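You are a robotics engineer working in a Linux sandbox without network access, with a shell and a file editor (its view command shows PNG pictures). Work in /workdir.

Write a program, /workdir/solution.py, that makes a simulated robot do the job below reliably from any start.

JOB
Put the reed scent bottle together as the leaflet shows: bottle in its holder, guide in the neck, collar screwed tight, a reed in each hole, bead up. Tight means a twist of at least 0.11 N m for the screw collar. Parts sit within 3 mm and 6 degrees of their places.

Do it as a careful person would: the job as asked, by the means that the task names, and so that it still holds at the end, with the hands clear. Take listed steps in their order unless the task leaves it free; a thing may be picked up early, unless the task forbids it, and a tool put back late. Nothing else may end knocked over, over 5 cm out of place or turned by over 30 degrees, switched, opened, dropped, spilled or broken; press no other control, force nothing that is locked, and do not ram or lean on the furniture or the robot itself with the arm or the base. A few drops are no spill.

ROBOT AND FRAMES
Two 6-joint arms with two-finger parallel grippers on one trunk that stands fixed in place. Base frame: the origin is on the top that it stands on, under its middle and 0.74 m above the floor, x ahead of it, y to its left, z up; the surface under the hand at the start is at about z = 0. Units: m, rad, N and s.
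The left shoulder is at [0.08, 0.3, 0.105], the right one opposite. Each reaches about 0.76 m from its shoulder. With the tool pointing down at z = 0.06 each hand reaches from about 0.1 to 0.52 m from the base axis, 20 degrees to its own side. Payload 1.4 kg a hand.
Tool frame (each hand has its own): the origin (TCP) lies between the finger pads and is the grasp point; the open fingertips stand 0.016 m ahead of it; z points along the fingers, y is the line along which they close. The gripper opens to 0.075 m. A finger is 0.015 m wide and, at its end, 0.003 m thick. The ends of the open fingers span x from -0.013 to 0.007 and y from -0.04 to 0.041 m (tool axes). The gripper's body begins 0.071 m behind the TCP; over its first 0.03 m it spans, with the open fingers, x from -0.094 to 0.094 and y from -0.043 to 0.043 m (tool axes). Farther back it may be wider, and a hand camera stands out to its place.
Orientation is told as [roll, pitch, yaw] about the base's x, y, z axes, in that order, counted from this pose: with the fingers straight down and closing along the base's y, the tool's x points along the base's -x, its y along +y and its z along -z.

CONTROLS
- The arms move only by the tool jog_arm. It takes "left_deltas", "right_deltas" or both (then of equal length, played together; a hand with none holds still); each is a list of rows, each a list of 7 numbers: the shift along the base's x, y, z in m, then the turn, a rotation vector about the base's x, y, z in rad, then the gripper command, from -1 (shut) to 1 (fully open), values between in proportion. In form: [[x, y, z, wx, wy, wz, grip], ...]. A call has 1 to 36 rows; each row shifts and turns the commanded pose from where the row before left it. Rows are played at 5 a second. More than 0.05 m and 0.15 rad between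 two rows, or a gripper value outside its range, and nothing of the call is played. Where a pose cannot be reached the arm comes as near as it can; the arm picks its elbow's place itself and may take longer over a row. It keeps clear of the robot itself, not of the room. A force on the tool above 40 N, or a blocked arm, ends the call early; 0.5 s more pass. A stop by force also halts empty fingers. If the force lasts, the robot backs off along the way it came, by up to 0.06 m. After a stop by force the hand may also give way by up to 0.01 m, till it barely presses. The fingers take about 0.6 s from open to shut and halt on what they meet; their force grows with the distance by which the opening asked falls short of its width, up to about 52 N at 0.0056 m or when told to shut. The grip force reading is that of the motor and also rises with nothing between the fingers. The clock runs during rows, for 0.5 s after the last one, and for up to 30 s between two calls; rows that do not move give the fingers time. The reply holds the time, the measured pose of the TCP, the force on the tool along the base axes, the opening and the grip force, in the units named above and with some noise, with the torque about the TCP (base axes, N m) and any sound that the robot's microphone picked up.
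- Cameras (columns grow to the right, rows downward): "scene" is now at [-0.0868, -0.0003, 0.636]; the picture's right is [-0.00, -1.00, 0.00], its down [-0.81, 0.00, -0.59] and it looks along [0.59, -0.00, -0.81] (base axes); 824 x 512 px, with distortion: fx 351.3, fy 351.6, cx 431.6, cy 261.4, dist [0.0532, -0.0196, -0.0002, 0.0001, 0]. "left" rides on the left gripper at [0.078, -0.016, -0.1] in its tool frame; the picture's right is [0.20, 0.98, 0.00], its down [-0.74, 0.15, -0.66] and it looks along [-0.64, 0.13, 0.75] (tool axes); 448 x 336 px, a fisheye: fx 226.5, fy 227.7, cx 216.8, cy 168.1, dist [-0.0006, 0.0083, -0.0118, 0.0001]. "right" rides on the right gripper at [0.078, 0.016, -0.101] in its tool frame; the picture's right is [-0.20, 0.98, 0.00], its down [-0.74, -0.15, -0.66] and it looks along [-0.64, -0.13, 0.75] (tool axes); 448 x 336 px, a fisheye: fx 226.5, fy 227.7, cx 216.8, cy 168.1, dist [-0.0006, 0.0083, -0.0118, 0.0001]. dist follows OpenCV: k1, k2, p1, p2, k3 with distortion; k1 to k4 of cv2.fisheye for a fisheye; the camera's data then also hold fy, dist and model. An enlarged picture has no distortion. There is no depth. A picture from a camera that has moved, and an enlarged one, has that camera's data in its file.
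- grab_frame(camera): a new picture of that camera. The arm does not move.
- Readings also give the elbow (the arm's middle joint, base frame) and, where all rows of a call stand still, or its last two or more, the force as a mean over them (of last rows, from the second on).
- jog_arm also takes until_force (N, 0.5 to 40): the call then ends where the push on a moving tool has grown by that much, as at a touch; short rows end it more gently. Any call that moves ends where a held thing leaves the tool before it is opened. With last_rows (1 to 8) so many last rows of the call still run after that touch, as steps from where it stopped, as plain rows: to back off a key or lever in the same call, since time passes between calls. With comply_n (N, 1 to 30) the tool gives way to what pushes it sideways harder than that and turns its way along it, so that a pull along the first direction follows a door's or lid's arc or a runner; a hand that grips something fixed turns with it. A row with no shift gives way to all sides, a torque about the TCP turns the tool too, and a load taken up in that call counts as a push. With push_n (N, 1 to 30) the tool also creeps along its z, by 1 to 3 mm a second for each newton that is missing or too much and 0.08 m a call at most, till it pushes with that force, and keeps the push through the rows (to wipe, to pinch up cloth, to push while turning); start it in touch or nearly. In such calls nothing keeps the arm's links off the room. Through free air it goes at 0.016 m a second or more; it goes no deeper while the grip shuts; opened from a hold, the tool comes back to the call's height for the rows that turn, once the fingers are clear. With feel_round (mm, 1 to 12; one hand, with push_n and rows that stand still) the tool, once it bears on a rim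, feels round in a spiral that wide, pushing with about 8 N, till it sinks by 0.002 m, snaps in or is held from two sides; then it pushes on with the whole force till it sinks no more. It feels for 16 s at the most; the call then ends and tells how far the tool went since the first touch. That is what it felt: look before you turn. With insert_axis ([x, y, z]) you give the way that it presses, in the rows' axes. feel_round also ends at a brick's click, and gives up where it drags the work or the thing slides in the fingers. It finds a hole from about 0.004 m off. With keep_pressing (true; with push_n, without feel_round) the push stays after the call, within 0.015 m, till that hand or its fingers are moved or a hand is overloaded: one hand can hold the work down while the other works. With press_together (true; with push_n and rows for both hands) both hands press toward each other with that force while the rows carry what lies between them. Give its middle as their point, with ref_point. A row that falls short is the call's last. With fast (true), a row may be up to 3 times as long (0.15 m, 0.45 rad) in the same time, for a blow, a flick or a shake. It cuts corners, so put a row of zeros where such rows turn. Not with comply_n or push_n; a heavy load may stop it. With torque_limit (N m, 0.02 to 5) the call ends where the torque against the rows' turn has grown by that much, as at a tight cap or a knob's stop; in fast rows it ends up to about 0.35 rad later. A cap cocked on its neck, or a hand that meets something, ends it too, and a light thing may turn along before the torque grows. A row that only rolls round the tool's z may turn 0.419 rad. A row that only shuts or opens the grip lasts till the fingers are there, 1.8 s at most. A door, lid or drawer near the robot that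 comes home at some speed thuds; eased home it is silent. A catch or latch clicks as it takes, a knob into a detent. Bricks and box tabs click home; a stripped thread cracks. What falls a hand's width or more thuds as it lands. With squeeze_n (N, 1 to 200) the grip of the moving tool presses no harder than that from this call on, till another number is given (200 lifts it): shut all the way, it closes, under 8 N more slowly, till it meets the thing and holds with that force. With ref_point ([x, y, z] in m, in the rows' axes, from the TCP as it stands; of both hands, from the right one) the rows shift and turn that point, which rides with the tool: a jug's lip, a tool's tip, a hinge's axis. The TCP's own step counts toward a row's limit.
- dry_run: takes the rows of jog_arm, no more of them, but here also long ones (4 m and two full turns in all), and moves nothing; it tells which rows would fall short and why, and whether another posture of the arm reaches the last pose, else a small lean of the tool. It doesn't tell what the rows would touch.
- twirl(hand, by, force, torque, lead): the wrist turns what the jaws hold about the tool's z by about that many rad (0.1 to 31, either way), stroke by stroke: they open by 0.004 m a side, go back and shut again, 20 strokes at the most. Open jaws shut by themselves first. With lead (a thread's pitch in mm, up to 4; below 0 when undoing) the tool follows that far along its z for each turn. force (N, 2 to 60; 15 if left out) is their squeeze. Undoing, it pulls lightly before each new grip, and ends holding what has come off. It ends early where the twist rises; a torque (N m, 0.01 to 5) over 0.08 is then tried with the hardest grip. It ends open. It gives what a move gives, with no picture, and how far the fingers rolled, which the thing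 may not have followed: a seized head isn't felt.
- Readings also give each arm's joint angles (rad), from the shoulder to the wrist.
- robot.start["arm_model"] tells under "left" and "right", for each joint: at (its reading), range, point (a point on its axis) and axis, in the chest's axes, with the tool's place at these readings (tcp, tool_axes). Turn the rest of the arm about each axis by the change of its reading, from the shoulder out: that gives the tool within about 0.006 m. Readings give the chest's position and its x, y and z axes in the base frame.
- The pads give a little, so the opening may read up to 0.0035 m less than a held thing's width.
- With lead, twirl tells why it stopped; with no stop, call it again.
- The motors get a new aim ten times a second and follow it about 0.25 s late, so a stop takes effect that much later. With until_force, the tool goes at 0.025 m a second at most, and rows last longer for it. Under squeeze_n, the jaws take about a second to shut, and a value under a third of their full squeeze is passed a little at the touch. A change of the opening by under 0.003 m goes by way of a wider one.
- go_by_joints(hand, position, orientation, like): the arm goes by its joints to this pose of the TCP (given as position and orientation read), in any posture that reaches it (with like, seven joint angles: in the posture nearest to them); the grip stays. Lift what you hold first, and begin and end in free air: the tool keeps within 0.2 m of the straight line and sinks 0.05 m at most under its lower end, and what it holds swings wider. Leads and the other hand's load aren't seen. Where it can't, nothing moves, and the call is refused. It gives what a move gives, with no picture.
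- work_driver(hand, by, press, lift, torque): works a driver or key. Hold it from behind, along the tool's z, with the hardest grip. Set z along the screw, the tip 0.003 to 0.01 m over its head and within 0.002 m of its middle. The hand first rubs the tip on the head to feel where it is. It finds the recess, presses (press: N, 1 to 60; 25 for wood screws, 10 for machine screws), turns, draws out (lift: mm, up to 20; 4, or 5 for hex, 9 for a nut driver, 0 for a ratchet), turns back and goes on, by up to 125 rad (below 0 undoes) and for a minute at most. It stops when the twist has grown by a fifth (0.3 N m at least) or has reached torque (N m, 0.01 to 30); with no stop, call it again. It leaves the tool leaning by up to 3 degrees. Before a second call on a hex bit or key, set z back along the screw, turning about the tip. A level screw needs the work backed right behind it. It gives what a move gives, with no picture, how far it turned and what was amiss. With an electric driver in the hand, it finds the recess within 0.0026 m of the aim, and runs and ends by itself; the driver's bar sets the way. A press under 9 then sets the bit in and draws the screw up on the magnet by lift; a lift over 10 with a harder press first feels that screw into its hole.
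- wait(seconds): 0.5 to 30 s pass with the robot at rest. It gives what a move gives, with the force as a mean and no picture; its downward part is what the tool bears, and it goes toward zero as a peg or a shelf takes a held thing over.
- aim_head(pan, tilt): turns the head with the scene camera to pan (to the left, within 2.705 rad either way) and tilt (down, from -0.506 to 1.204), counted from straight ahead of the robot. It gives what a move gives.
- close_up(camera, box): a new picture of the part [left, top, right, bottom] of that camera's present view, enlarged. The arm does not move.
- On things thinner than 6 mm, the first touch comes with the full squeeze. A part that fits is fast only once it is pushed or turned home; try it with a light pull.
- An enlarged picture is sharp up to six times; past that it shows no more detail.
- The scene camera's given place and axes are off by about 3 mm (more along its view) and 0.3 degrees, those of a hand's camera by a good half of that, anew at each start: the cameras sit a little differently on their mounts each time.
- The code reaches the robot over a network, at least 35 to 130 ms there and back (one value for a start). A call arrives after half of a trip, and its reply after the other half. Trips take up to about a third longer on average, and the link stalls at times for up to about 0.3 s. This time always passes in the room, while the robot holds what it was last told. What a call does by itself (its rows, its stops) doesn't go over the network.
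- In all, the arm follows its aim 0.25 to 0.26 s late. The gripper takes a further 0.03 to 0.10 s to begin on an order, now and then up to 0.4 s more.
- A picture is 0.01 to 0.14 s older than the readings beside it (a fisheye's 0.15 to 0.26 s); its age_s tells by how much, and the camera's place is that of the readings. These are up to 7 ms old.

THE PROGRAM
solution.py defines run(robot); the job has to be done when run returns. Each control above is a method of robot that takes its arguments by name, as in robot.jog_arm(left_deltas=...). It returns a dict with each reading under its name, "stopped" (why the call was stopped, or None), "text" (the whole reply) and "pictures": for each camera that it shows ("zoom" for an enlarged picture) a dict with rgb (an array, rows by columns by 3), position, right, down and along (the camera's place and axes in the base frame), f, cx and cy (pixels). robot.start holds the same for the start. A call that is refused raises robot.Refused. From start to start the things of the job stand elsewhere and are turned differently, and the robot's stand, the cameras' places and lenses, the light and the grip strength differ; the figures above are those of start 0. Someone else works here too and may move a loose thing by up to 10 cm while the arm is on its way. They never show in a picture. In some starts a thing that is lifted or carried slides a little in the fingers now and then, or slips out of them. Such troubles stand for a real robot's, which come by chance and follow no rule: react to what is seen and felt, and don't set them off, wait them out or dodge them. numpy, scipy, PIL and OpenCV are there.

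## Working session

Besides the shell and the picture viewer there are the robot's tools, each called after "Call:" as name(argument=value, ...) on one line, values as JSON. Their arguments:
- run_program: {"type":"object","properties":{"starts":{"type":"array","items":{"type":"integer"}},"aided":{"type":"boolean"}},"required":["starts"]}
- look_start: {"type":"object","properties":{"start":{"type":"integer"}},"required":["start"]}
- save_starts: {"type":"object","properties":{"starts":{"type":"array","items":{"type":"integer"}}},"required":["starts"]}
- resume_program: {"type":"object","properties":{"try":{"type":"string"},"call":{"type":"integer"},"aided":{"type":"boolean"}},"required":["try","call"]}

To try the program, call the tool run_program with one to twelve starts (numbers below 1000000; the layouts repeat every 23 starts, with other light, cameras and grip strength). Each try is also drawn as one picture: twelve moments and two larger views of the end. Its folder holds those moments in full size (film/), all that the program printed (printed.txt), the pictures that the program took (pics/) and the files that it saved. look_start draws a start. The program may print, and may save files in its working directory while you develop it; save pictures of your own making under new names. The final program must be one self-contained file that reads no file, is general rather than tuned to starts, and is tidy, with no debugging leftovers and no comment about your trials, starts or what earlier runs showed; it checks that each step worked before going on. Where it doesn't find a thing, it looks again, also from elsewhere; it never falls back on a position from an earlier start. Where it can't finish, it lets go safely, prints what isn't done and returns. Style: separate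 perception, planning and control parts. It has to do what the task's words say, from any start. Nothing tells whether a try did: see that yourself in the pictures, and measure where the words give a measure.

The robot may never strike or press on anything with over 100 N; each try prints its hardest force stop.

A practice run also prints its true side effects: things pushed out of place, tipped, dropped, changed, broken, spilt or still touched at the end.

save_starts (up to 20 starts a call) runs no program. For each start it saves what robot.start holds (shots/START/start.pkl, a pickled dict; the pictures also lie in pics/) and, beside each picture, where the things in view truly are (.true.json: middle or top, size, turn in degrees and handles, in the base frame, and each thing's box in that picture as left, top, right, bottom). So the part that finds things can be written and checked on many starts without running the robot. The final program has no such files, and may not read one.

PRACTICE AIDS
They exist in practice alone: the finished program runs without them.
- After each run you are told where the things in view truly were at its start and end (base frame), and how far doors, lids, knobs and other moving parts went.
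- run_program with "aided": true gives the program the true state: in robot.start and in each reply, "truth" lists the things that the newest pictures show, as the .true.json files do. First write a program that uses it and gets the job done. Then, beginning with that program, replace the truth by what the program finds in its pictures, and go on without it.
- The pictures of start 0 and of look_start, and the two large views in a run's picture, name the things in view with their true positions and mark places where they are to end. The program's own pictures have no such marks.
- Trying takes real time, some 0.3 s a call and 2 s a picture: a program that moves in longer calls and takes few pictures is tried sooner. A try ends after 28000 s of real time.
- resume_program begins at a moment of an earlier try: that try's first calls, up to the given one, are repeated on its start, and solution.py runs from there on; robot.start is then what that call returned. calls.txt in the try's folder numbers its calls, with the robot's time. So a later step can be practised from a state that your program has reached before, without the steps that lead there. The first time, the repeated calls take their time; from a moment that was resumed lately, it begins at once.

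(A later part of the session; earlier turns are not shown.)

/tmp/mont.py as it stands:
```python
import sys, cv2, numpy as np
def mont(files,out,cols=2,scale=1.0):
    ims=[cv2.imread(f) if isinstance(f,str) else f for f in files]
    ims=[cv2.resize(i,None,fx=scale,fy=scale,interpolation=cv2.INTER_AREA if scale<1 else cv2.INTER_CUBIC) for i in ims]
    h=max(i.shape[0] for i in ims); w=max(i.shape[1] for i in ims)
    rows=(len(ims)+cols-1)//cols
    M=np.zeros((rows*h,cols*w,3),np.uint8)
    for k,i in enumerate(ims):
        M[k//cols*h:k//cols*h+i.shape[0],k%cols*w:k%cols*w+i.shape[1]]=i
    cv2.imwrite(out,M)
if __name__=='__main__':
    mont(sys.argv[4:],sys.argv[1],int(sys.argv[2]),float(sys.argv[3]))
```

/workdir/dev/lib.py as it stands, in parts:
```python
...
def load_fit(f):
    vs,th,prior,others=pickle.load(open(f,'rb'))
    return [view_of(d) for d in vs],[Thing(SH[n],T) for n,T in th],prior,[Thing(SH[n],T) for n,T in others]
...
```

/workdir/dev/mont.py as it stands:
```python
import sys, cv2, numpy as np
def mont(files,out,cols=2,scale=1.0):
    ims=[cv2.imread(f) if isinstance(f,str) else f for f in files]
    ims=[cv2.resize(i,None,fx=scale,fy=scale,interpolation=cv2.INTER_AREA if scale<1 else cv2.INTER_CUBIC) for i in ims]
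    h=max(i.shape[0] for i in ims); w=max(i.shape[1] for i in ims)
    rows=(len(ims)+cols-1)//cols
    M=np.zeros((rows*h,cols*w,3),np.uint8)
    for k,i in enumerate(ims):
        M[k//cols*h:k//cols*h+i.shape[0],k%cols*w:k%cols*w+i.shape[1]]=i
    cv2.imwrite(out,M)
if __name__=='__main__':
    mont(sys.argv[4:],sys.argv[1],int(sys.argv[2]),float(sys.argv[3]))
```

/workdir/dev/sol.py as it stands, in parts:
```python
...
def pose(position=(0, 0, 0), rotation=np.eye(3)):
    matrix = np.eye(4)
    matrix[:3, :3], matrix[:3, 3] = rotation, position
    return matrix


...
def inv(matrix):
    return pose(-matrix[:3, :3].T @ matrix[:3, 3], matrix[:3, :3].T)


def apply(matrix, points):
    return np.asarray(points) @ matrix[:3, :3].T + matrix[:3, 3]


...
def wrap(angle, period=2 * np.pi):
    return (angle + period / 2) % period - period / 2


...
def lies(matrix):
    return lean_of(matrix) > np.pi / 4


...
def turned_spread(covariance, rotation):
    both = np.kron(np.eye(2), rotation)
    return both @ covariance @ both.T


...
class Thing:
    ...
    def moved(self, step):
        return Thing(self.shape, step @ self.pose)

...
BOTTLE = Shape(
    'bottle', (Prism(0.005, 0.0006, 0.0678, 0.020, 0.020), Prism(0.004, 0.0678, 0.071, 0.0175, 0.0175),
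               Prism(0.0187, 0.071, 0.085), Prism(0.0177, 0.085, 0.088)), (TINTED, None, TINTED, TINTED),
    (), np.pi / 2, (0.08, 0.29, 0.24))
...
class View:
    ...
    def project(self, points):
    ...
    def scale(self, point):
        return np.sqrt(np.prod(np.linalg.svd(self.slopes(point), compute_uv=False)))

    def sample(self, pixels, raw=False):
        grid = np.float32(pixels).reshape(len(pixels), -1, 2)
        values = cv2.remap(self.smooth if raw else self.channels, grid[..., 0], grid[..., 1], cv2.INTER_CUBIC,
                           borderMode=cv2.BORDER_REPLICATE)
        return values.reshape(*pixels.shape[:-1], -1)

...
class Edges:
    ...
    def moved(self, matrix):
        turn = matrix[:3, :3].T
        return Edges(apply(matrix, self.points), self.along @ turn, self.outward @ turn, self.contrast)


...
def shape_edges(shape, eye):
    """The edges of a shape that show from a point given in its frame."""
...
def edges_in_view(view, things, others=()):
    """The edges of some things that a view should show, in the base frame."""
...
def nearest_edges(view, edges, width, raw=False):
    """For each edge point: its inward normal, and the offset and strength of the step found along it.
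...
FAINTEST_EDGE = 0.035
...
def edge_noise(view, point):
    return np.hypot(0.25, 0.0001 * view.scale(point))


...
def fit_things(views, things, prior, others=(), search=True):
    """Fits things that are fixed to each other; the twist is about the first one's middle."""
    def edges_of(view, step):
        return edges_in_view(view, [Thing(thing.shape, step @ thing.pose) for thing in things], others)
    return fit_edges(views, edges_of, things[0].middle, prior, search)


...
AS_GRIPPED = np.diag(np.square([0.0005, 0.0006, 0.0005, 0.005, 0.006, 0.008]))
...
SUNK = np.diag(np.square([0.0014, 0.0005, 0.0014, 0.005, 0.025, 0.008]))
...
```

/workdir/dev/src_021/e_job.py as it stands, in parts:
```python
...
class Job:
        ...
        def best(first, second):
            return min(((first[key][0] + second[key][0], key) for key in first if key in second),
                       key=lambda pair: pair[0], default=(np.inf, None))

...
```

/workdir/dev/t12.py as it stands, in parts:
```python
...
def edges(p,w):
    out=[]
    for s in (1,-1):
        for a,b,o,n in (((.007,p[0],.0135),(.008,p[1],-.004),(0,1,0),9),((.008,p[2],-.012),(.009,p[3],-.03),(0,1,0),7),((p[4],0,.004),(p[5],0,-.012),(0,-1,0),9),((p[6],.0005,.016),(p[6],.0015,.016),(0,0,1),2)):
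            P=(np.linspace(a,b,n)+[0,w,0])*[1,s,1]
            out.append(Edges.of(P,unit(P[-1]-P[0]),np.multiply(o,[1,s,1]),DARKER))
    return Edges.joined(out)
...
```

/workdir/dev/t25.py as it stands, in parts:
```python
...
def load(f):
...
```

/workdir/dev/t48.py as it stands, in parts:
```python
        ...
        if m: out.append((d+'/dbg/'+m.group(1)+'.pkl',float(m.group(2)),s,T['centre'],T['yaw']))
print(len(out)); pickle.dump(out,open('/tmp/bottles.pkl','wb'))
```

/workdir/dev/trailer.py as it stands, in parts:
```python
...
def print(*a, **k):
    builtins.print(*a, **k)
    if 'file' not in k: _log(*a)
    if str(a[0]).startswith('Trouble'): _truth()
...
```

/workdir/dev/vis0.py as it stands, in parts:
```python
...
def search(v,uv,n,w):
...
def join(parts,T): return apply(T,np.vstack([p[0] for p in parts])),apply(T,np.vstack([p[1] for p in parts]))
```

```bash
cd /workdir/dev; cat > t49.py <<'EOF'
from lib import *
out=pickle.load(open('/tmp/bottles.pkl','rb')); res=[]
part=int(sys.argv[1])
for f,q,s,c,yaw in out[part::2]:
    try: (v,),(th,),prior,others=load_fit(f)
    except Exception as e: continue
    fit=fit_things([v],[th],prior,others); seen=Thing(BOTTLE,fit.moved(th.pose))
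    ok=np.linalg.norm((seen.middle-c)[:2])<.01 and not lies(seen.pose) and abs(wrap(seen.yaw-np.radians(yaw),np.pi/2))<.08
    e=edges_in_view(v,[seen],others)
    if len(e.points)<12: continue
    whole=len(shape_edges(BOTTLE,apply(inv(seen.pose),v.eye)).points); qs=[]
    for mm in (.33,.6,.9,1.3):
        tol=np.hypot(.82,mm/1000*v.scale(seen.middle)); _,o,st=nearest_edges(v,e,np.ceil(tol)+1)
        qs.append(((st>FAINTEST_EDGE)&(abs(o)<tol)).mean())
    inner=v.sample(v.project(seen.middle+np.random.default_rng(0).uniform(-.018,.018,(60,3))))
    res.append((f,s,ok,np.array(qs),len(e.points)/whole,seen.middle-c,lies(seen.pose),seen.pose,np.median(inner[:,:3],0)))
pickle.dump(res,open(f'/tmp/res{part}.pkl','wb'))
EOF
(python3 t49.py 0 & python3 t49.py 1; wait); cat > t50.py <<'EOF'
from lib import *
res=pickle.load(open('/tmp/res0.pkl','rb'))+pickle.load(open('/tmp/res1.pkl','rb'))
T=[r for r in res if r[2]]; F=[r for r in res if not r[2] and np.linalg.norm(r[5][:2])>.04]; N=[r for r in res if not r[2] and np.linalg.norm(r[5][:2])<=.04]
print(len(T),len(F),len(N))
for k in range(4):
    print(k,'true',np.percentile([r[3][k] for r in T],[0,2,10,50]),'false',np.percentile([r[3][k] for r in F],[90,98,100]),'near',np.percentile([r[3][k] for r in N],[90,98,100]))
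    print('   x share: true',np.percentile([r[3][k]*r[4] for r in T],[0,2,10,50]),'false',np.percentile([r[3][k]*r[4] for r in F],[90,98,100]),'near',np.percentile([r[3][k]*r[4] for r in N],[90,98,100]))
for name,L,sg in (('T',T,1),('F',F,-1),('N',N,-1)):
    for r in sorted(L,key=lambda r:sg*r[3][2])[:7]: print(name,r[0][14:],r[3],'%.2f'%r[4],r[5]*1000,r[6],r[8])
EOF
python3 t50.py
```

```text
324 274 202
0 true [0.55 0.59 0.68 0.8 ] false [0.34 0.44 0.57] near [0.34 0.74 0.76]
   x share: true [0.55 0.59 0.68 0.8 ] false [0.3  0.34 0.37] near [0.34 0.74 0.76]
1 true [0.74 0.77 0.84 0.95] false [0.42 0.53 0.64] near [0.46 0.91 0.94]
   x share: true [0.74 0.77 0.84 0.95] false [0.35 0.41 0.49] near [0.46 0.91 0.94]
2 true [0.76 0.77 0.95 0.98] false [0.48 0.58 0.68] near [0.52 1.   1.  ]
   x share: true [0.76 0.77 0.95 0.98] false [0.37 0.44 0.53] near [0.52 1.   1.  ]
3 true [0.77 0.79 0.97 0.99] false [0.5  0.59 0.68] near [0.6 1.  1. ]
   x share: true [0.77 0.79 0.97 0.99] false [0.38 0.45 0.53] near [0.6 1.  1. ]
T 024_start89/dbg/006_bottle_fit_any_yaw.pkl [0.74 0.77 0.76 0.77] 1.00 [ 1.25  0.83 -0.23] False [-0.01  0.28  0.24]
T 024_start89/dbg/007_bottle_fit_any_yaw.pkl [0.74 0.77 0.76 0.77] 1.00 [ 1.25  0.83 -0.23] False [-0.01  0.28  0.24]
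T 024_start89/dbg/018_bottle_fit_any_yaw.pkl [0.73 0.75 0.76 0.77] 1.00 [ 1.23  0.83 -0.22] False [-0.01  0.28  0.24]
T 027_start112/dbg/017_bottle_fit_any_yaw.pkl [0.58 0.74 0.76 0.77] 1.00 [ 1.42 -4.82 -0.18] False [-0.02  0.28  0.24]
T 024_start89/dbg/017_bottle_fit_any_yaw.pkl [0.74 0.75 0.77 0.77] 1.00 [ 1.24  0.84 -0.22] False [-0.01  0.28  0.24]
T 027_start112/dbg/006_bottle_fit_any_yaw.pkl [0.6  0.77 0.77 0.78] 1.00 [ 1.42 -4.76 -0.2 ] False [-0.04  0.28  0.24]
T 029_start135/dbg/013_bottle_fit_any_yaw.pkl [0.75 0.76 0.77 0.79] 1.00 [-0.04  2.48 -0.14] False [0.   0.28 0.25]
F 029_start129/dbg/022_bottle_fit_any_yaw.pkl [0.46 0.59 0.68 0.68] 0.79 [ 224.66 -368.07   -0.01] False [ 0.38  0.   -0.01]
F 029_start129/dbg/009_bottle_fit_any_yaw.pkl [0.44 0.63 0.67 0.67] 0.79 [ 224.83 -368.19   -0.02] False [ 0.38  0.   -0.02]
F 032_start10/dbg/024_bottle_fit_any_yaw.pkl [0.57 0.64 0.64 0.64] 0.37 [  13.07 -632.27  -19.08] True [ 0.13  0.   -0.  ]
F 030_start10/dbg/012_bottle_fit_any_yaw.pkl [0.56 0.63 0.63 0.63] 0.37 [  13.14 -632.37  -19.07] True [ 0.13  0.   -0.  ]
F 029_start128/dbg/013_bottle_fit_any_yaw.pkl [0.45 0.55 0.62 0.62] 0.75 [ 270.41 -479.94   -0.04] False [ 0.14 -0.01 -0.01]
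F 030_start2/dbg/010_bottle_fit_any_yaw.pkl [0.35 0.53 0.58 0.58] 0.77 [ 312.38 -350.35   -0.07] False [ 0.39  0.   -0.01]
F 030_start2/dbg/019_bottle_fit_any_yaw.pkl [0.32 0.53 0.58 0.58] 0.77 [ 312.37 -350.31   -0.06] False [ 0.39  0.   -0.01]
N 032_start7/dbg/017_bottle_fit_any_yaw.pkl [0.73 0.89 1.   1.  ] 1.00 [ 9.28 -4.23 -0.23] False [0.04 0.29 0.25]
N 030_start7/dbg/007_bottle_fit_any_yaw.pkl [0.74 0.92 1.   1.  ] 1.00 [ 9.35 -4.23 -0.23] False [0.02 0.29 0.25]
N 030_start7/dbg/018_bottle_fit_any_yaw.pkl [0.74 0.94 1.   1.  ] 1.00 [ 9.38 -4.26 -0.26] False [0.03 0.29 0.25]
N 032_start7/dbg/007_bottle_fit_any_yaw.pkl [0.73 0.92 1.   1.  ] 1.00 [ 9.3  -4.22 -0.18] False [0.03 0.28 0.25]
N 032_start7/dbg/018_bottle_fit_any_yaw.pkl [0.72 0.91 1.   1.  ] 1.00 [ 9.32 -4.24 -0.21] False [0.04 0.29 0.26]
N 030_start7/dbg/006_bottle_fit_any_yaw.pkl [0.75 0.89 0.99 1.  ] 1.00 [ 9.31 -4.22 -0.25] False [0.01 0.29 0.25]
N 030_start7/dbg/017_bottle_fit_any_yaw.pkl [0.75 0.9  0.99 1.  ] 1.00 [ 9.31 -4.22 -0.27] False [0.02 0.29 0.25]
```

```bash
cd /workdir/dev; cat > t51.py <<'EOF'
from lib import *
import re,collections
rows=collections.defaultdict(list)
for f in sorted(glob.glob('/workdir/runs/0*_start*/log.txt')):
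    s=int(re.search(r'start(\d+)',f).group(1)); run=int(re.search(r'runs/(\d+)',f).group(1))
    if not int(sys.argv[1])<=run<=int(sys.argv[2]): continue
    stage=''
    for l in open(f):
        m=re.search(r'\] (pick|put|tighten|take_reed|bring_reed|calibrate|settle_reed|first_survey|recover)',l)
        if m: stage=m.group(1)
        m=re.search(r'(fit|stem) (\d+)_(\w+) q ([\d.]+)',l)
        if m and 'any_yaw' not in m.group(3) and 'askew' not in m.group(3): rows[m.group(3),stage].append((float(m.group(4)),run,s,m.group(2)))
for k,v in sorted(rows.items()):
    v=sorted(v); print(k,len(v),np.percentile([x[0] for x in v],[5,20,50]),' '.join('%.2f:%d/%d/%s'%x for x in v[:5]))
EOF
python3 t51.py 26 29
```

```text
('bottle_fitted', 'pick') 108 [0.26 0.6  0.73] 0.22:26/97/026 0.23:26/97/025 0.23:26/99/041 0.24:26/99/040 0.25:26/97/024
('bottle_fitted', 'put') 770 [0.21 0.3  0.42] 0.07:27/104/053 0.12:26/97/051 0.15:29/135/039 0.16:27/104/049 0.16:27/110/041
('bottle_height_in_place', 'put') 45 [0.61 0.67 0.77] 0.56:29/132/036 0.59:26/100/053 0.60:29/134/035 0.63:29/124/053 0.64:27/110/049
('bottle_height_in_place', 'recover') 14 [0.05 0.07 0.1 ] 0.05:26/99/017 0.05:29/133/027 0.06:28/116/023 0.07:28/119/017 0.08:26/103/028
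('bottle_register', 'pick') 102 [0.12 0.7  0.76] 0.00:27/106/021 0.00:28/115/017 0.00:28/119/015 0.01:29/130/015 0.02:28/116/021
('collar_fitted', 'pick') 88 [0.83 0.89 0.93] 0.07:28/116/112 0.83:28/121/082 0.83:28/121/083 0.83:28/123/050 0.83:28/123/051
('collar_fitted', 'put') 340 [0.76 0.84 0.87] 0.17:28/116/115 0.27:28/106/094 0.64:28/123/056 0.64:28/123/057 0.67:28/106/097
('collar_height_in_place', 'calibrate') 44 [0.86 0.9  0.92] 0.85:26/94/082 0.86:27/111/118 0.86:28/117/103 0.87:28/120/106 0.88:29/133/111
('collar_height_in_place', 'put') 44 [0.87 0.92 0.94] 0.83:26/94/070 0.86:27/113/078 0.87:28/117/091 0.89:28/118/080 0.89:29/128/089
('collar_height_in_place', 'recover') 16 [0.01 0.02 0.04] 0.01:26/99/020 0.01:28/115/022 0.01:29/130/020 0.02:26/98/023 0.02:29/133/030
('collar_look_at_collar', 'calibrate') 220 [0.68 0.77 0.84] 0.59:26/101/112 0.65:26/100/114 0.65:28/78/097 0.65:28/116/132 0.66:27/111/112
('collar_register', 'pick') 89 [0.87 0.88 0.93] 0.00:26/102/063 0.86:26/103/097 0.86:27/107/068 0.86:27/110/071 0.87:27/110/072
('guide_fitted', 'pick') 88 [0.64 0.69 0.74] 0.32:29/124/058 0.61:27/114/080 0.62:27/114/081 0.64:26/94/037 0.64:28/117/059
('guide_fitted', 'put') 326 [0.54 0.6  0.65] 0.47:28/118/057 0.48:28/118/056 0.51:26/101/079 0.51:28/116/099 0.51:28/116/102
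('guide_guide_in', 'bring_reed') 350 [0.66 0.71 0.77] 0.56:27/110/215 0.59:29/129/208 0.60:26/93/189 0.61:27/110/193 0.61:29/128/201
('guide_guide_in', 'settle_reed') 72 [0.59 0.65 0.77] 0.54:29/131/141 0.57:27/109/103 0.57:29/129/155 0.58:29/129/224 0.59:27/109/131
('guide_register', 'pick') 90 [0.78 0.85 0.91] 0.00:27/114/066 0.00:29/134/038 0.75:27/114/079 0.78:26/93/045 0.78:28/116/091
('holder_holder_is_near', 'calibrate') 44 [0.97 0.98 1.  ] 0.93:27/111/117 0.96:28/122/101 0.97:28/120/105 0.97:29/130/109 0.98:27/108/109
('holder_holder_is_near', 'recover') 16 [0.99 1.   1.  ] 0.98:27/114/067 0.99:26/98/019 1.00:26/99/016 1.00:26/102/064 1.00:26/103/027
('holder_level_head', 'first_survey') 45 [1. 1. 1.] 0.98:26/98/003 0.99:27/111/003 1.00:26/92/003 1.00:26/93/003 1.00:26/94/003
('holder_register', 'bring_reed') 46 [0.6  0.7  0.78] 0.58:26/97/108 0.59:28/122/110 0.60:26/94/090 0.60:29/129/114 0.61:27/107/107
('holder_register', 'calibrate') 353 [0.94 0.97 1.  ] 0.88:27/114/127 0.89:28/78/092 0.90:27/114/111 0.90:29/124/089 0.91:26/101/123
('holder_register', 'put') 523 [0.94 0.97 0.99] 0.88:26/99/042 0.90:27/110/081 0.91:27/110/065 0.91:28/78/082 0.91:28/123/061
('rack_register', 'calibrate') 80 [0.74 0.81 0.87] 0.69:28/78/111 0.71:26/101/126 0.71:29/124/108 0.73:26/94/087 0.74:27/110/104
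('stem_look_at_hole', 'settle_reed') 450 [0.42 0.94 1.  ] 0.06:29/125/223 0.10:29/129/231 0.13:26/98/145 0.13:28/120/129 0.13:29/125/175
('stem_look_at_reed', 'calibrate') 220 [0.94 1.   1.  ] 0.00:26/93/140 0.00:26/99/157 0.00:29/125/109 0.07:26/99/135 0.31:26/93/091
('stem_measure', 'bring_reed') 220 [0.97 0.99 1.  ] 0.95:29/127/118 0.95:29/127/137 0.96:26/98/134 0.96:29/124/125 0.97:26/99/158
('stem_measure_reed_over', 'bring_reed') 757 [0.78 0.91 0.99] 0.58:26/102/221 0.58:28/120/140 0.59:27/111/161 0.60:27/112/132 0.60:29/132/151
```

```bash
cd /workdir/runs; grep -A8 "036_bottle_height" 029_start132/log.txt | cut -c1-170; echo; grep -A6 "053_bottle_height" 026_start100/log.txt | cut -c1-170; echo; grep -B2 -A6 "141_guide" 029_start131/log.txt | cut -c1-170; python3 ../dev/mont.py /tmp/m.png 3 0.8 029_start132/dbg/036_*.jpg 026_start100/dbg/053_*.jpg 029_start134/dbg/035_*.jpg 029_start131/dbg/141_*.jpg 027_start110/dbg/215_*.jpg 029_start129/dbg/155_*.jpg
```

```text
[53 126s]   fit 036_bottle_height_in_place q 0.56 n 39 [  0.   -0.3   0.4  -3.3   4.1 -56.4] sd [ 0.5  0.1  0.7  3.8 11.5  3.9]
[55 126s]   fit 037_bottle_fit_any_yaw q 0.69 n 42 [-0.2  0.2 -0.  -0.1  0.1 78.2] sd [0.3 0.1 0.3 1.9 2.  4.9]
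[55 126s]   fit 038_bottle_fit_any_yaw q 0.64 n 39 [ -0.3   0.1  -0.   -0.8   0.3 -43.6] sd [0.3 0.1 0.3 1.8 2.  4.4]
[55 126s] find bottle  [357.  -82.5  44. ] q 0.69
[56 126s]   fit 039_bottle_fit_any_yaw q 0.09 n 7 [ 1.8  2.4  0.  -0.1  0.1  4.2] sd [ 0.3  0.1  0.3  1.9  1.9 15.4]
[56 126s]   fit 040_bottle_fit_any_yaw q 0.05 n 4 [ 6.7 -2.9  0.  -0.2 -0.3 18.5] sd [0.2 0.1 0.3 1.8 1.9 6.2]
[56 126s] find bottle  [ 307.4 -109.3   44. ] q 0.09
[56 126s] bottle right 0.15 6.269462701849964 6.283575722569511 None
[56 126s] calibrate right

[52 113s]   fit 053_bottle_height_in_place q 0.59 n 41 [  0.2   0.5  -0.2   2.1   2.9 -48.3] sd [ 0.5  0.2  0.6  5.1 11.7  4. ]
[54 113s]   fit 054_bottle_fit_any_yaw q 0.82 n 51 [-0.2  0.5  0.   0.4 -0.3 77.7] sd [0.3 0.1 0.3 1.8 2.  4.1]
[54 113s]   fit 055_bottle_fit_any_yaw q 0.82 n 51 [ -0.    0.5   0.    0.1  -0.2 -52.4] sd [0.3 0.1 0.3 1.8 2.  4. ]
[54 113s] find bottle  [ 358.7 -137.6   44.2] q 0.82
[54 113s] bottle right 0.0 6.279063578295412 -0.0049154668952677534 None
[54 113s] calibrate right
[54 113s] pick right bottle  

[307 610s]   in hole [-0.5  0.4  8.1] lean 0.018
[310 621s] settle_reed right  
[312 621s]   fit 141_guide_guide_in q 0.54 n 61 [-1.  -1.1 -0.   0.1 -0.  -7.7] sd [ 0.1  0.1  0.1  1.   1.  11.2]
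[312 621s]   fit 142_guide_fit_any_yaw q 0.86 n 96 [ -0.9  -1.1  -0.    0.1  -0.1 100.2] sd [0.1 0.1 0.1 1.  1.  6.6]
[312 621s]   fit 143_guide_fit_any_yaw q 0.85 n 95 [ -0.9  -1.1  -0.    0.1  -0.1 -38.2] sd [0.1 0.1 0.1 1.  1.  6.6]
[312 621s]   guide q 0.96 [-0.3 -1.5  0.6 -0.  -0.   3.9]
[312 621s]   stem 144_stem_look_at_hole q 1.00 n 31 [-0.1  0.2  0.  -1.9 -0.6  0. ] sd [ 0.5  0.3  0.1 11.3 24.1  1. ] tip [-0.  0.  0.]
[312 621s]   stem 145_stem_look_at_hole q 1.00 n 30 [ -0.4  -0.1   0.    7.3 -23.9   0. ] sd [ 0.3  0.2  0.1  8.4 10.4  1. ] tip [1.8 0.6 0. ]
[312 621s] take_reed
```

View /tmp/m.png

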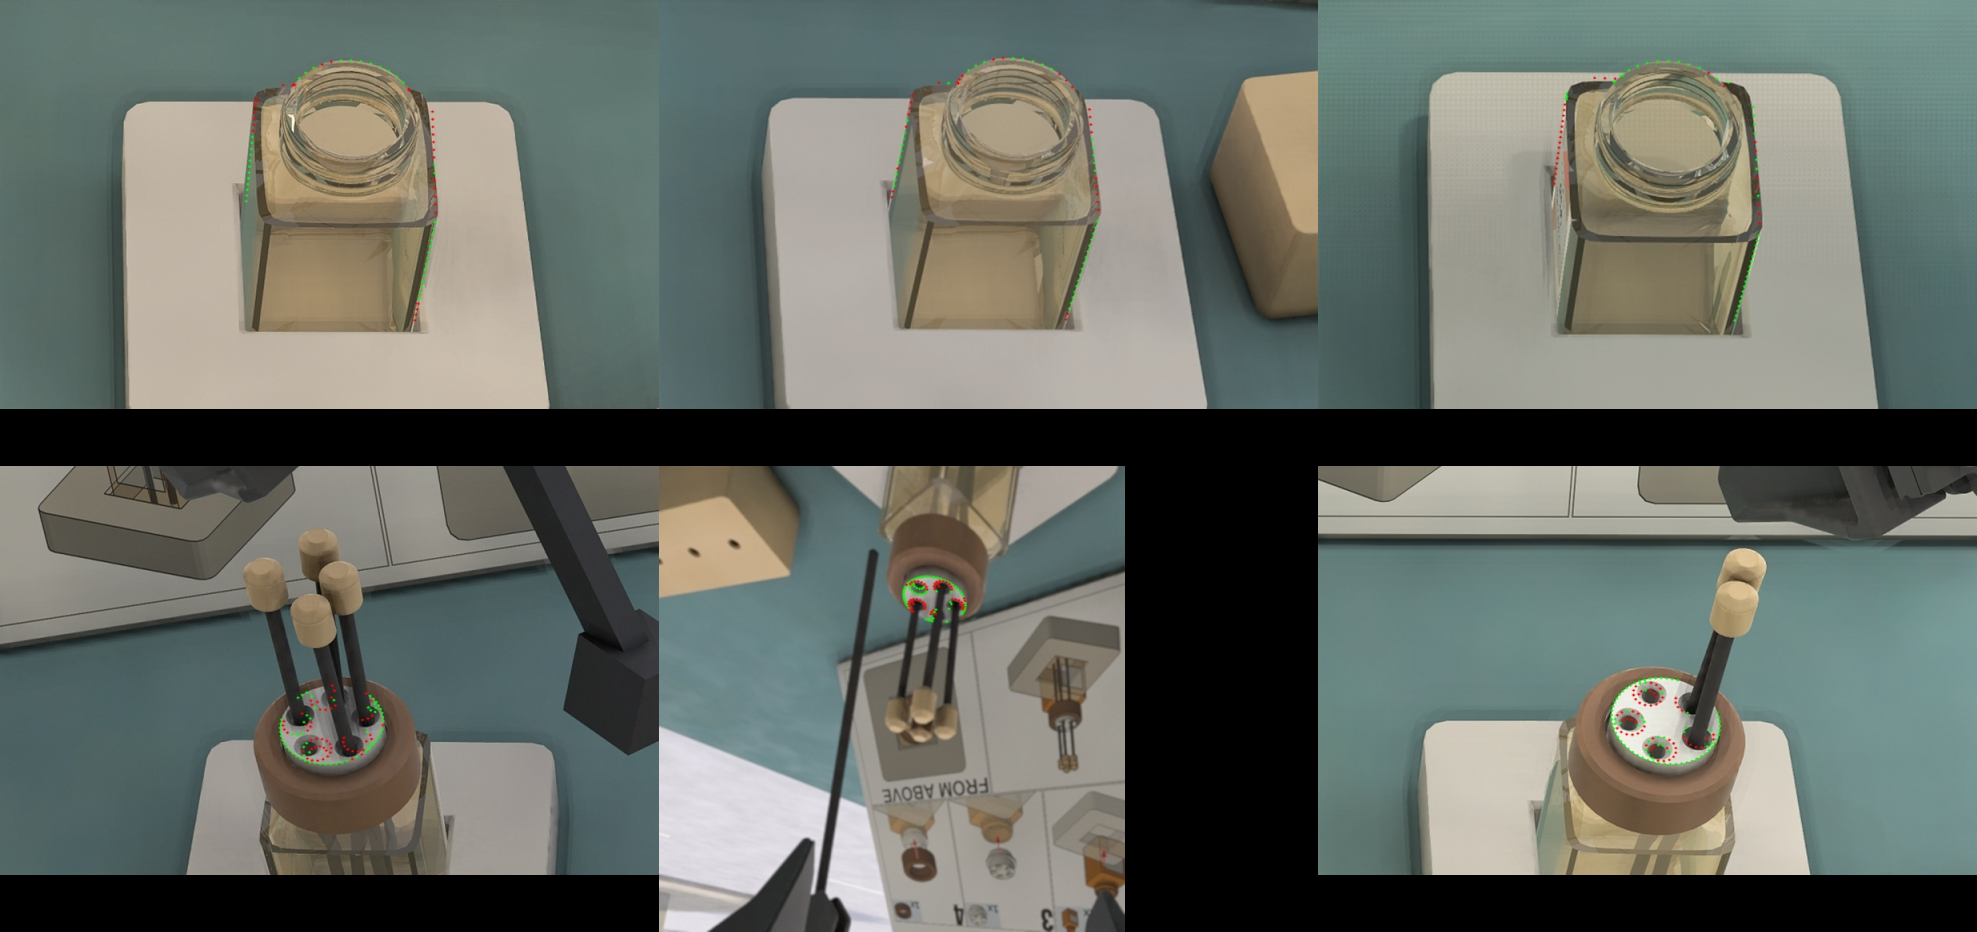

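```bash
cd /workdir/dev; cat > t52.py <<'EOF'
from lib import *
import re
def make(extra):
    def matches(view, edges):
        middle=edges.points.mean(0)
        tolerance = 3.3 * edge_noise(view, middle) + extra*view.scale(middle)*(edges.contrast[:,3].max()>0)
        _, offsets, strengths = nearest_edges(view, edges, np.ceil(tolerance) + 1)
        return (strengths > FAINTEST_EDGE) & (np.abs(offsets) < tolerance)
    return matches
M=[make(0),make(.0003),make(.0005)]
def qs(f,search):
    (v,),(th,),prior,others=load_fit(f); out=[]
    for m in M:
        sol.matches=m; fit=fit_things([v],[th],prior,others,search); out.append((fit.found,fit.quality,fit.moved(th.pose)))
    return out,th,v
part=int(sys.argv[1]); res=[]; hip=[]
for lf in sorted(glob.glob('/workdir/runs/02[6-9]_start*/log.txt'))[part::2]:
    d=lf[:-8]; names=[m.group(1) for m in (re.search(r'fit (\d+_bottle_fitted)',l) for l in open(lf)) if m]
    groups=[]
    for n in names:
        p=pickle.load(open(f'{d}/dbg/{n}.pkl','rb'))[2]
        if abs(np.trace(p)-np.trace(AS_GRIPPED))<1e-9: groups.append([])
        groups[-1].append(n)
    for g in groups:
        r=[qs(f'{d}/dbg/{n}.pkl',k==1) for k,n in enumerate(g)]
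        res.append((d[14:],g[0],[x[0] for x in r],r[0][1].pose,r[0][2].scale(r[0][1].middle)))
    for f in glob.glob(d+'/dbg/*bottle_height_in_place.pkl'):
        o,th,v=qs(f,True); hip.append((f[14:],[x[1] for x in o],(o[0][2]-th.pose)[:3,3]))
pickle.dump((res,hip),open(f'/tmp/res{part}.pkl','wb'))
EOF
time (python3 t52.py 0 & python3 t52.py 1; wait); cat > t53.py <<'EOF'
from lib import *
res=[];hip=[]
for p in (0,1):
    a,b=pickle.load(open(f'/tmp/res{p}.pkl','rb')); res+=a; hip+=b
H=np.array([h[1] for h in hip]); T=H[:,0]>.45
print('in place: true',np.percentile(H[T],[0,5,50],axis=0).T,'false',H[~T].max(0))
def decide(fits,k):
    firm,slid=fits[0][k],fits[1][k]; best,w=(slid,'slid') if slid[0]>1.2*firm[0]+4 else (firm,'firm')
    if best[1]<.6 and len(fits)>2:
        sunk=max((f[k] for f in fits[2:]),key=lambda f:f[0])
        if sunk[0]>1.5*best[0]+4 and sunk[1]>.5: best,w=sunk,'sunk'
    return w,best
print(len(res),'scale',np.percentile([r[4] for r in res],[0,50,100]))
for k in range(3):
    D=[decide(r[2],k) for r in res]; print(k,{w:sum(d[0]==w for d in D) for w in ('firm','slid','sunk')},np.percentile([d[1][1] for d in D],[0,5,20,50]))
for r in res:
    D=[decide(r[2],k) for k in range(3)]
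    if any(d[0]!='firm' for d in D) or D[0][1][1]<.35: print(r[0],r[1][:3],*['| %s %.2f (%.2f) %s'%(d[0],d[1][1],r[2][0][k][1],((d[1][2]-r[3])[:3,3]*1000).round(1) if k!=1 else '') for k,d in enumerate(D)])
EOF
python3 t53.py
```

```text
in place: true [[0.54 0.6  0.76]
 [0.7  0.76 0.9 ]
 [0.73 0.78 0.93]] false [0.18 0.26 0.29]
191 scale [2018.38 2669.97 3958.18]
0 {'firm': 181, 'slid': 9, 'sunk': 1} [0.41 0.45 0.55 0.65]
1 {'firm': 185, 'slid': 6, 'sunk': 0} [0.55 0.61 0.71 0.82]
2 {'firm': 186, 'slid': 5, 'sunk': 0} [0.59 0.67 0.77 0.87]
026_start100 058 | slid 0.81 (0.61) [-1.3  0.2  1.6] | slid 0.93 (0.72)  | firm 0.74 (0.74) [-0.6  0.1  0. ]
027_start108 029 | slid 0.72 (0.43) [-0.9  0.9  0.3] | slid 0.94 (0.49)  | slid 0.96 (0.61) [-0.9  0.9  0.3]
027_start108 043 | sunk 0.64 (0.40) [ 0.1  0.2 -7.4] | firm 0.90 (0.90)  | firm 0.96 (0.96) [ 0.4  0.  -0. ]
027_start108 054 | slid 0.85 (0.51) [-0.4  0.4  8. ] | slid 0.97 (0.57)  | slid 1.00 (0.62) [-0.4  0.4  8. ]
029_start124 031 | firm 0.54 (0.54) [ 1. -0. -1.] | slid 0.75 (0.58)  | firm 0.63 (0.63) [ 1. -0. -1.]
026_start93 032 | slid 0.77 (0.60) [-0.2 -0.2 -1.3] | firm 0.85 (0.85)  | firm 0.90 (0.90) [-0.6 -0.1 -0.6]
026_start97 028 | slid 0.63 (0.37) [ 2.  -0.9 -3.3] | firm 0.61 (0.61)  | firm 0.65 (0.65) [-0.1 -1.2 -0.4]
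026_start99 043 | slid 0.66 (0.45) [ 0.6 -0.9  2. ] | firm 0.58 (0.58)  | firm 0.60 (0.60) [ 0.6 -0.6 -0.3]
028_start78 017 | slid 0.95 (0.32) [-1.5  0.8  0.8] | slid 0.99 (0.34)  | slid 0.99 (0.39) [-1.5  0.8  0.8]
028_start78 031 | firm 0.43 (0.43) [ 0.3  0.2 -0.3] | slid 0.65 (0.49)  | slid 0.75 (0.55) [ 0.2 -1.8 -5.5]
029_start125 017 | firm 0.62 (0.62) [ 0.1  1.1 -0.2] | firm 0.80 (0.80)  | slid 1.00 (0.78) [-0.2  1.   0.7]
029_start131 027 | slid 0.78 (0.60) [0.1 0.  0.6] | firm 0.93 (0.93)  | firm 0.96 (0.96) [ 0.2  0.3 -0. ]
029_start131 030 | slid 0.73 (0.55) [ 0.4  0.6 -1.5] | firm 0.76 (0.76)  | firm 0.82 (0.82) [-0.2  0.5 -0.3]
real	4m35.962s
user	8m23.404s
sys	0m2.156s
```

```bash
cd /workdir/dev; cat > t54.py <<'EOF'
from lib import *
import re
last=[]
def matches(view, edges):
    middle=edges.points.mean(0); last.clear()
    for extra in (0,.0003,.0005):
        tolerance = 3.3 * edge_noise(view, middle) + extra*view.scale(middle)
        _, offsets, strengths = nearest_edges(view, edges, np.ceil(tolerance) + 1)
        last.append((strengths > FAINTEST_EDGE) & (np.abs(offsets) < tolerance))
    return last[0]
sol.matches=matches
part=int(sys.argv[1]); res=[]; rng=np.random.default_rng(part)
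for lf in sorted(glob.glob('/workdir/runs/02[6-9]_start*/log.txt'))[part::2]:
    d=lf[:-8]; names=[m.group(1) for m in (re.search(r'fit (\d+_bottle_fitted)',l) for l in open(lf)) if m]
    P={n:pickle.load(open(f'{d}/dbg/{n}.pkl','rb'))[2] for n in names}
    firsts=[k for k,n in enumerate(names) if abs(np.trace(P[n])-np.trace(AS_GRIPPED))<1e-9]
    for k in firsts[1:3]:
        (v,),(th,),firmp,_=load_fit(f'{d}/dbg/{names[k]}.pkl'); slidp=P[names[k+1]]
        w,V=np.linalg.eigh(slidp[:3,:3]); y=V[:,0]; R=np.c_[np.cross(y,Z),y,Z]
        for sunk in (0,3,6,12,20):
            believed=th.moved(pose(sunk/1000*Z))
            def fitted(prior,drop=0.,search=False):
                t=believed.moved(pose(-drop*Z)); last.clear(); fit=fit_things([v],[t],prior,search=search)
                return [m.sum() for m in last] or [0]*3,len(last[0]) if last else 1,(fit.moved(t.pose)-th.pose)[:3,3]*1000
            res.append((d[14:],names[k][:3],sunk,[fitted(firmp),fitted(slidp,search=True)]+[fitted(turned_spread(SUNK,R),dr) for dr in np.arange(.009,.031,.003)]))
pickle.dump(res,open(f'/tmp/sres{part}.pkl','wb'))
EOF
time (python3 t54.py 0 & python3 t54.py 1; wait); cat > t55.py <<'EOF'
from lib import *
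res=pickle.load(open('/tmp/sres0.pkl','rb'))+pickle.load(open('/tmp/sres1.pkl','rb'))
def decide(fits,k,r1,trig,r2,q2):
    F=[(f[0][k],f[0][k]/f[1],f[2]) for f in fits]; firm,slid=F[:2]
    best=slid if slid[0]>r1*firm[0]+4 else firm
    if best[1]<trig:
        sunk=max(F[2:],key=lambda f:f[0])
        if sunk[0]>r2*best[0]+4 and sunk[1]>q2: best=sunk
    return best,best is firm
for args in [(0,1.2,.6,1.5,.5),(1,1.2,.6,1.5,.5),(1,1.2,.7,1.3,.6),(1,1.15,.7,1.2,.6),(1,1.1,.75,1.15,.6),(1,1.1,.8,1.1,.6),(2,1.15,.75,1.2,.6),(2,1.1,.8,1.1,.6),(2,1.05,.8,1.05,.6)]:
    line=[]
    for s in (0,3,6,12,20):
        e=[]
        for r in res:
            if r[2]==s:
                b,isfirm=decide(r[3],*args); e.append([0,s] if isfirm else [np.hypot(*b[2][:2]),abs(b[2][2])])
        e=np.array(e); line.append('%2d: z>2.5 %3.0f%% xy>1.5 %2.0f%%'%(s,100*(e[:,1]>2.5).mean(),100*(e[:,0]>1.5).mean()))
    print(args,' | '.join(line))
EOF
python3 t55.py
```

```text
(0, 1.2, 0.6, 1.5, 0.5)  0: z>2.5   1% xy>1.5  1% |  3: z>2.5  49% xy>1.5  5% |  6: z>2.5  36% xy>1.5  9% | 12: z>2.5  41% xy>1.5  9% | 20: z>2.5  59% xy>1.5 10%
(1, 1.2, 0.6, 1.5, 0.5)  0: z>2.5   2% xy>1.5  1% |  3: z>2.5  30% xy>1.5  7% |  6: z>2.5  11% xy>1.5  6% | 12: z>2.5  48% xy>1.5  8% | 20: z>2.5  70% xy>1.5  8%
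(1, 1.2, 0.7, 1.3, 0.6)  0: z>2.5   2% xy>1.5  1% |  3: z>2.5  30% xy>1.5  8% |  6: z>2.5   9% xy>1.5  8% | 12: z>2.5  12% xy>1.5 12% | 20: z>2.5  14% xy>1.5 10%
(1, 1.15, 0.7, 1.2, 0.6)  0: z>2.5   5% xy>1.5  3% |  3: z>2.5  19% xy>1.5  9% |  6: z>2.5   9% xy>1.5 11% | 12: z>2.5  11% xy>1.5 12% | 20: z>2.5  14% xy>1.5 10%
(1, 1.1, 0.75, 1.15, 0.6)  0: z>2.5   5% xy>1.5  3% |  3: z>2.5  16% xy>1.5  9% |  6: z>2.5   9% xy>1.5 11% | 12: z>2.5   9% xy>1.5 10% | 20: z>2.5  14% xy>1.5 10%
(1, 1.1, 0.8, 1.1, 0.6)  0: z>2.5   5% xy>1.5  3% |  3: z>2.5  17% xy>1.5 10% |  6: z>2.5   9% xy>1.5 11% | 12: z>2.5  10% xy>1.5  9% | 20: z>2.5  14% xy>1.5 10%
(2, 1.15, 0.75, 1.2, 0.6)  0: z>2.5   2% xy>1.5  1% |  3: z>2.5  16% xy>1.5  8% |  6: z>2.5   7% xy>1.5  9% | 12: z>2.5   7% xy>1.5 10% | 20: z>2.5   8% xy>1.5 12%
(2, 1.1, 0.8, 1.1, 0.6)  0: z>2.5   3% xy>1.5  2% |  3: z>2.5  15% xy>1.5  9% |  6: z>2.5   8% xy>1.5 10% | 12: z>2.5   8% xy>1.5  9% | 20: z>2.5   8% xy>1.5 12%
(2, 1.05, 0.8, 1.05, 0.6)  0: z>2.5   5% xy>1.5  3% |  3: z>2.5  12% xy>1.5 10% |  6: z>2.5   7% xy>1.5 10% | 12: z>2.5   8% xy>1.5  9% | 20: z>2.5   8% xy>1.5 12%
real	6m1.440s
user	11m33.746s
sys	0m0.896s
```

```bash
cd /workdir/runs; python3 ../dev/mont.py /tmp/m.png 4 0.6 029_start129/dbg/022_*.jpg 032_start10/dbg/024_*.jpg 029_start128/dbg/013_*.jpg 030_start2/dbg/010_*.jpg
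```

```text
(no output)
```

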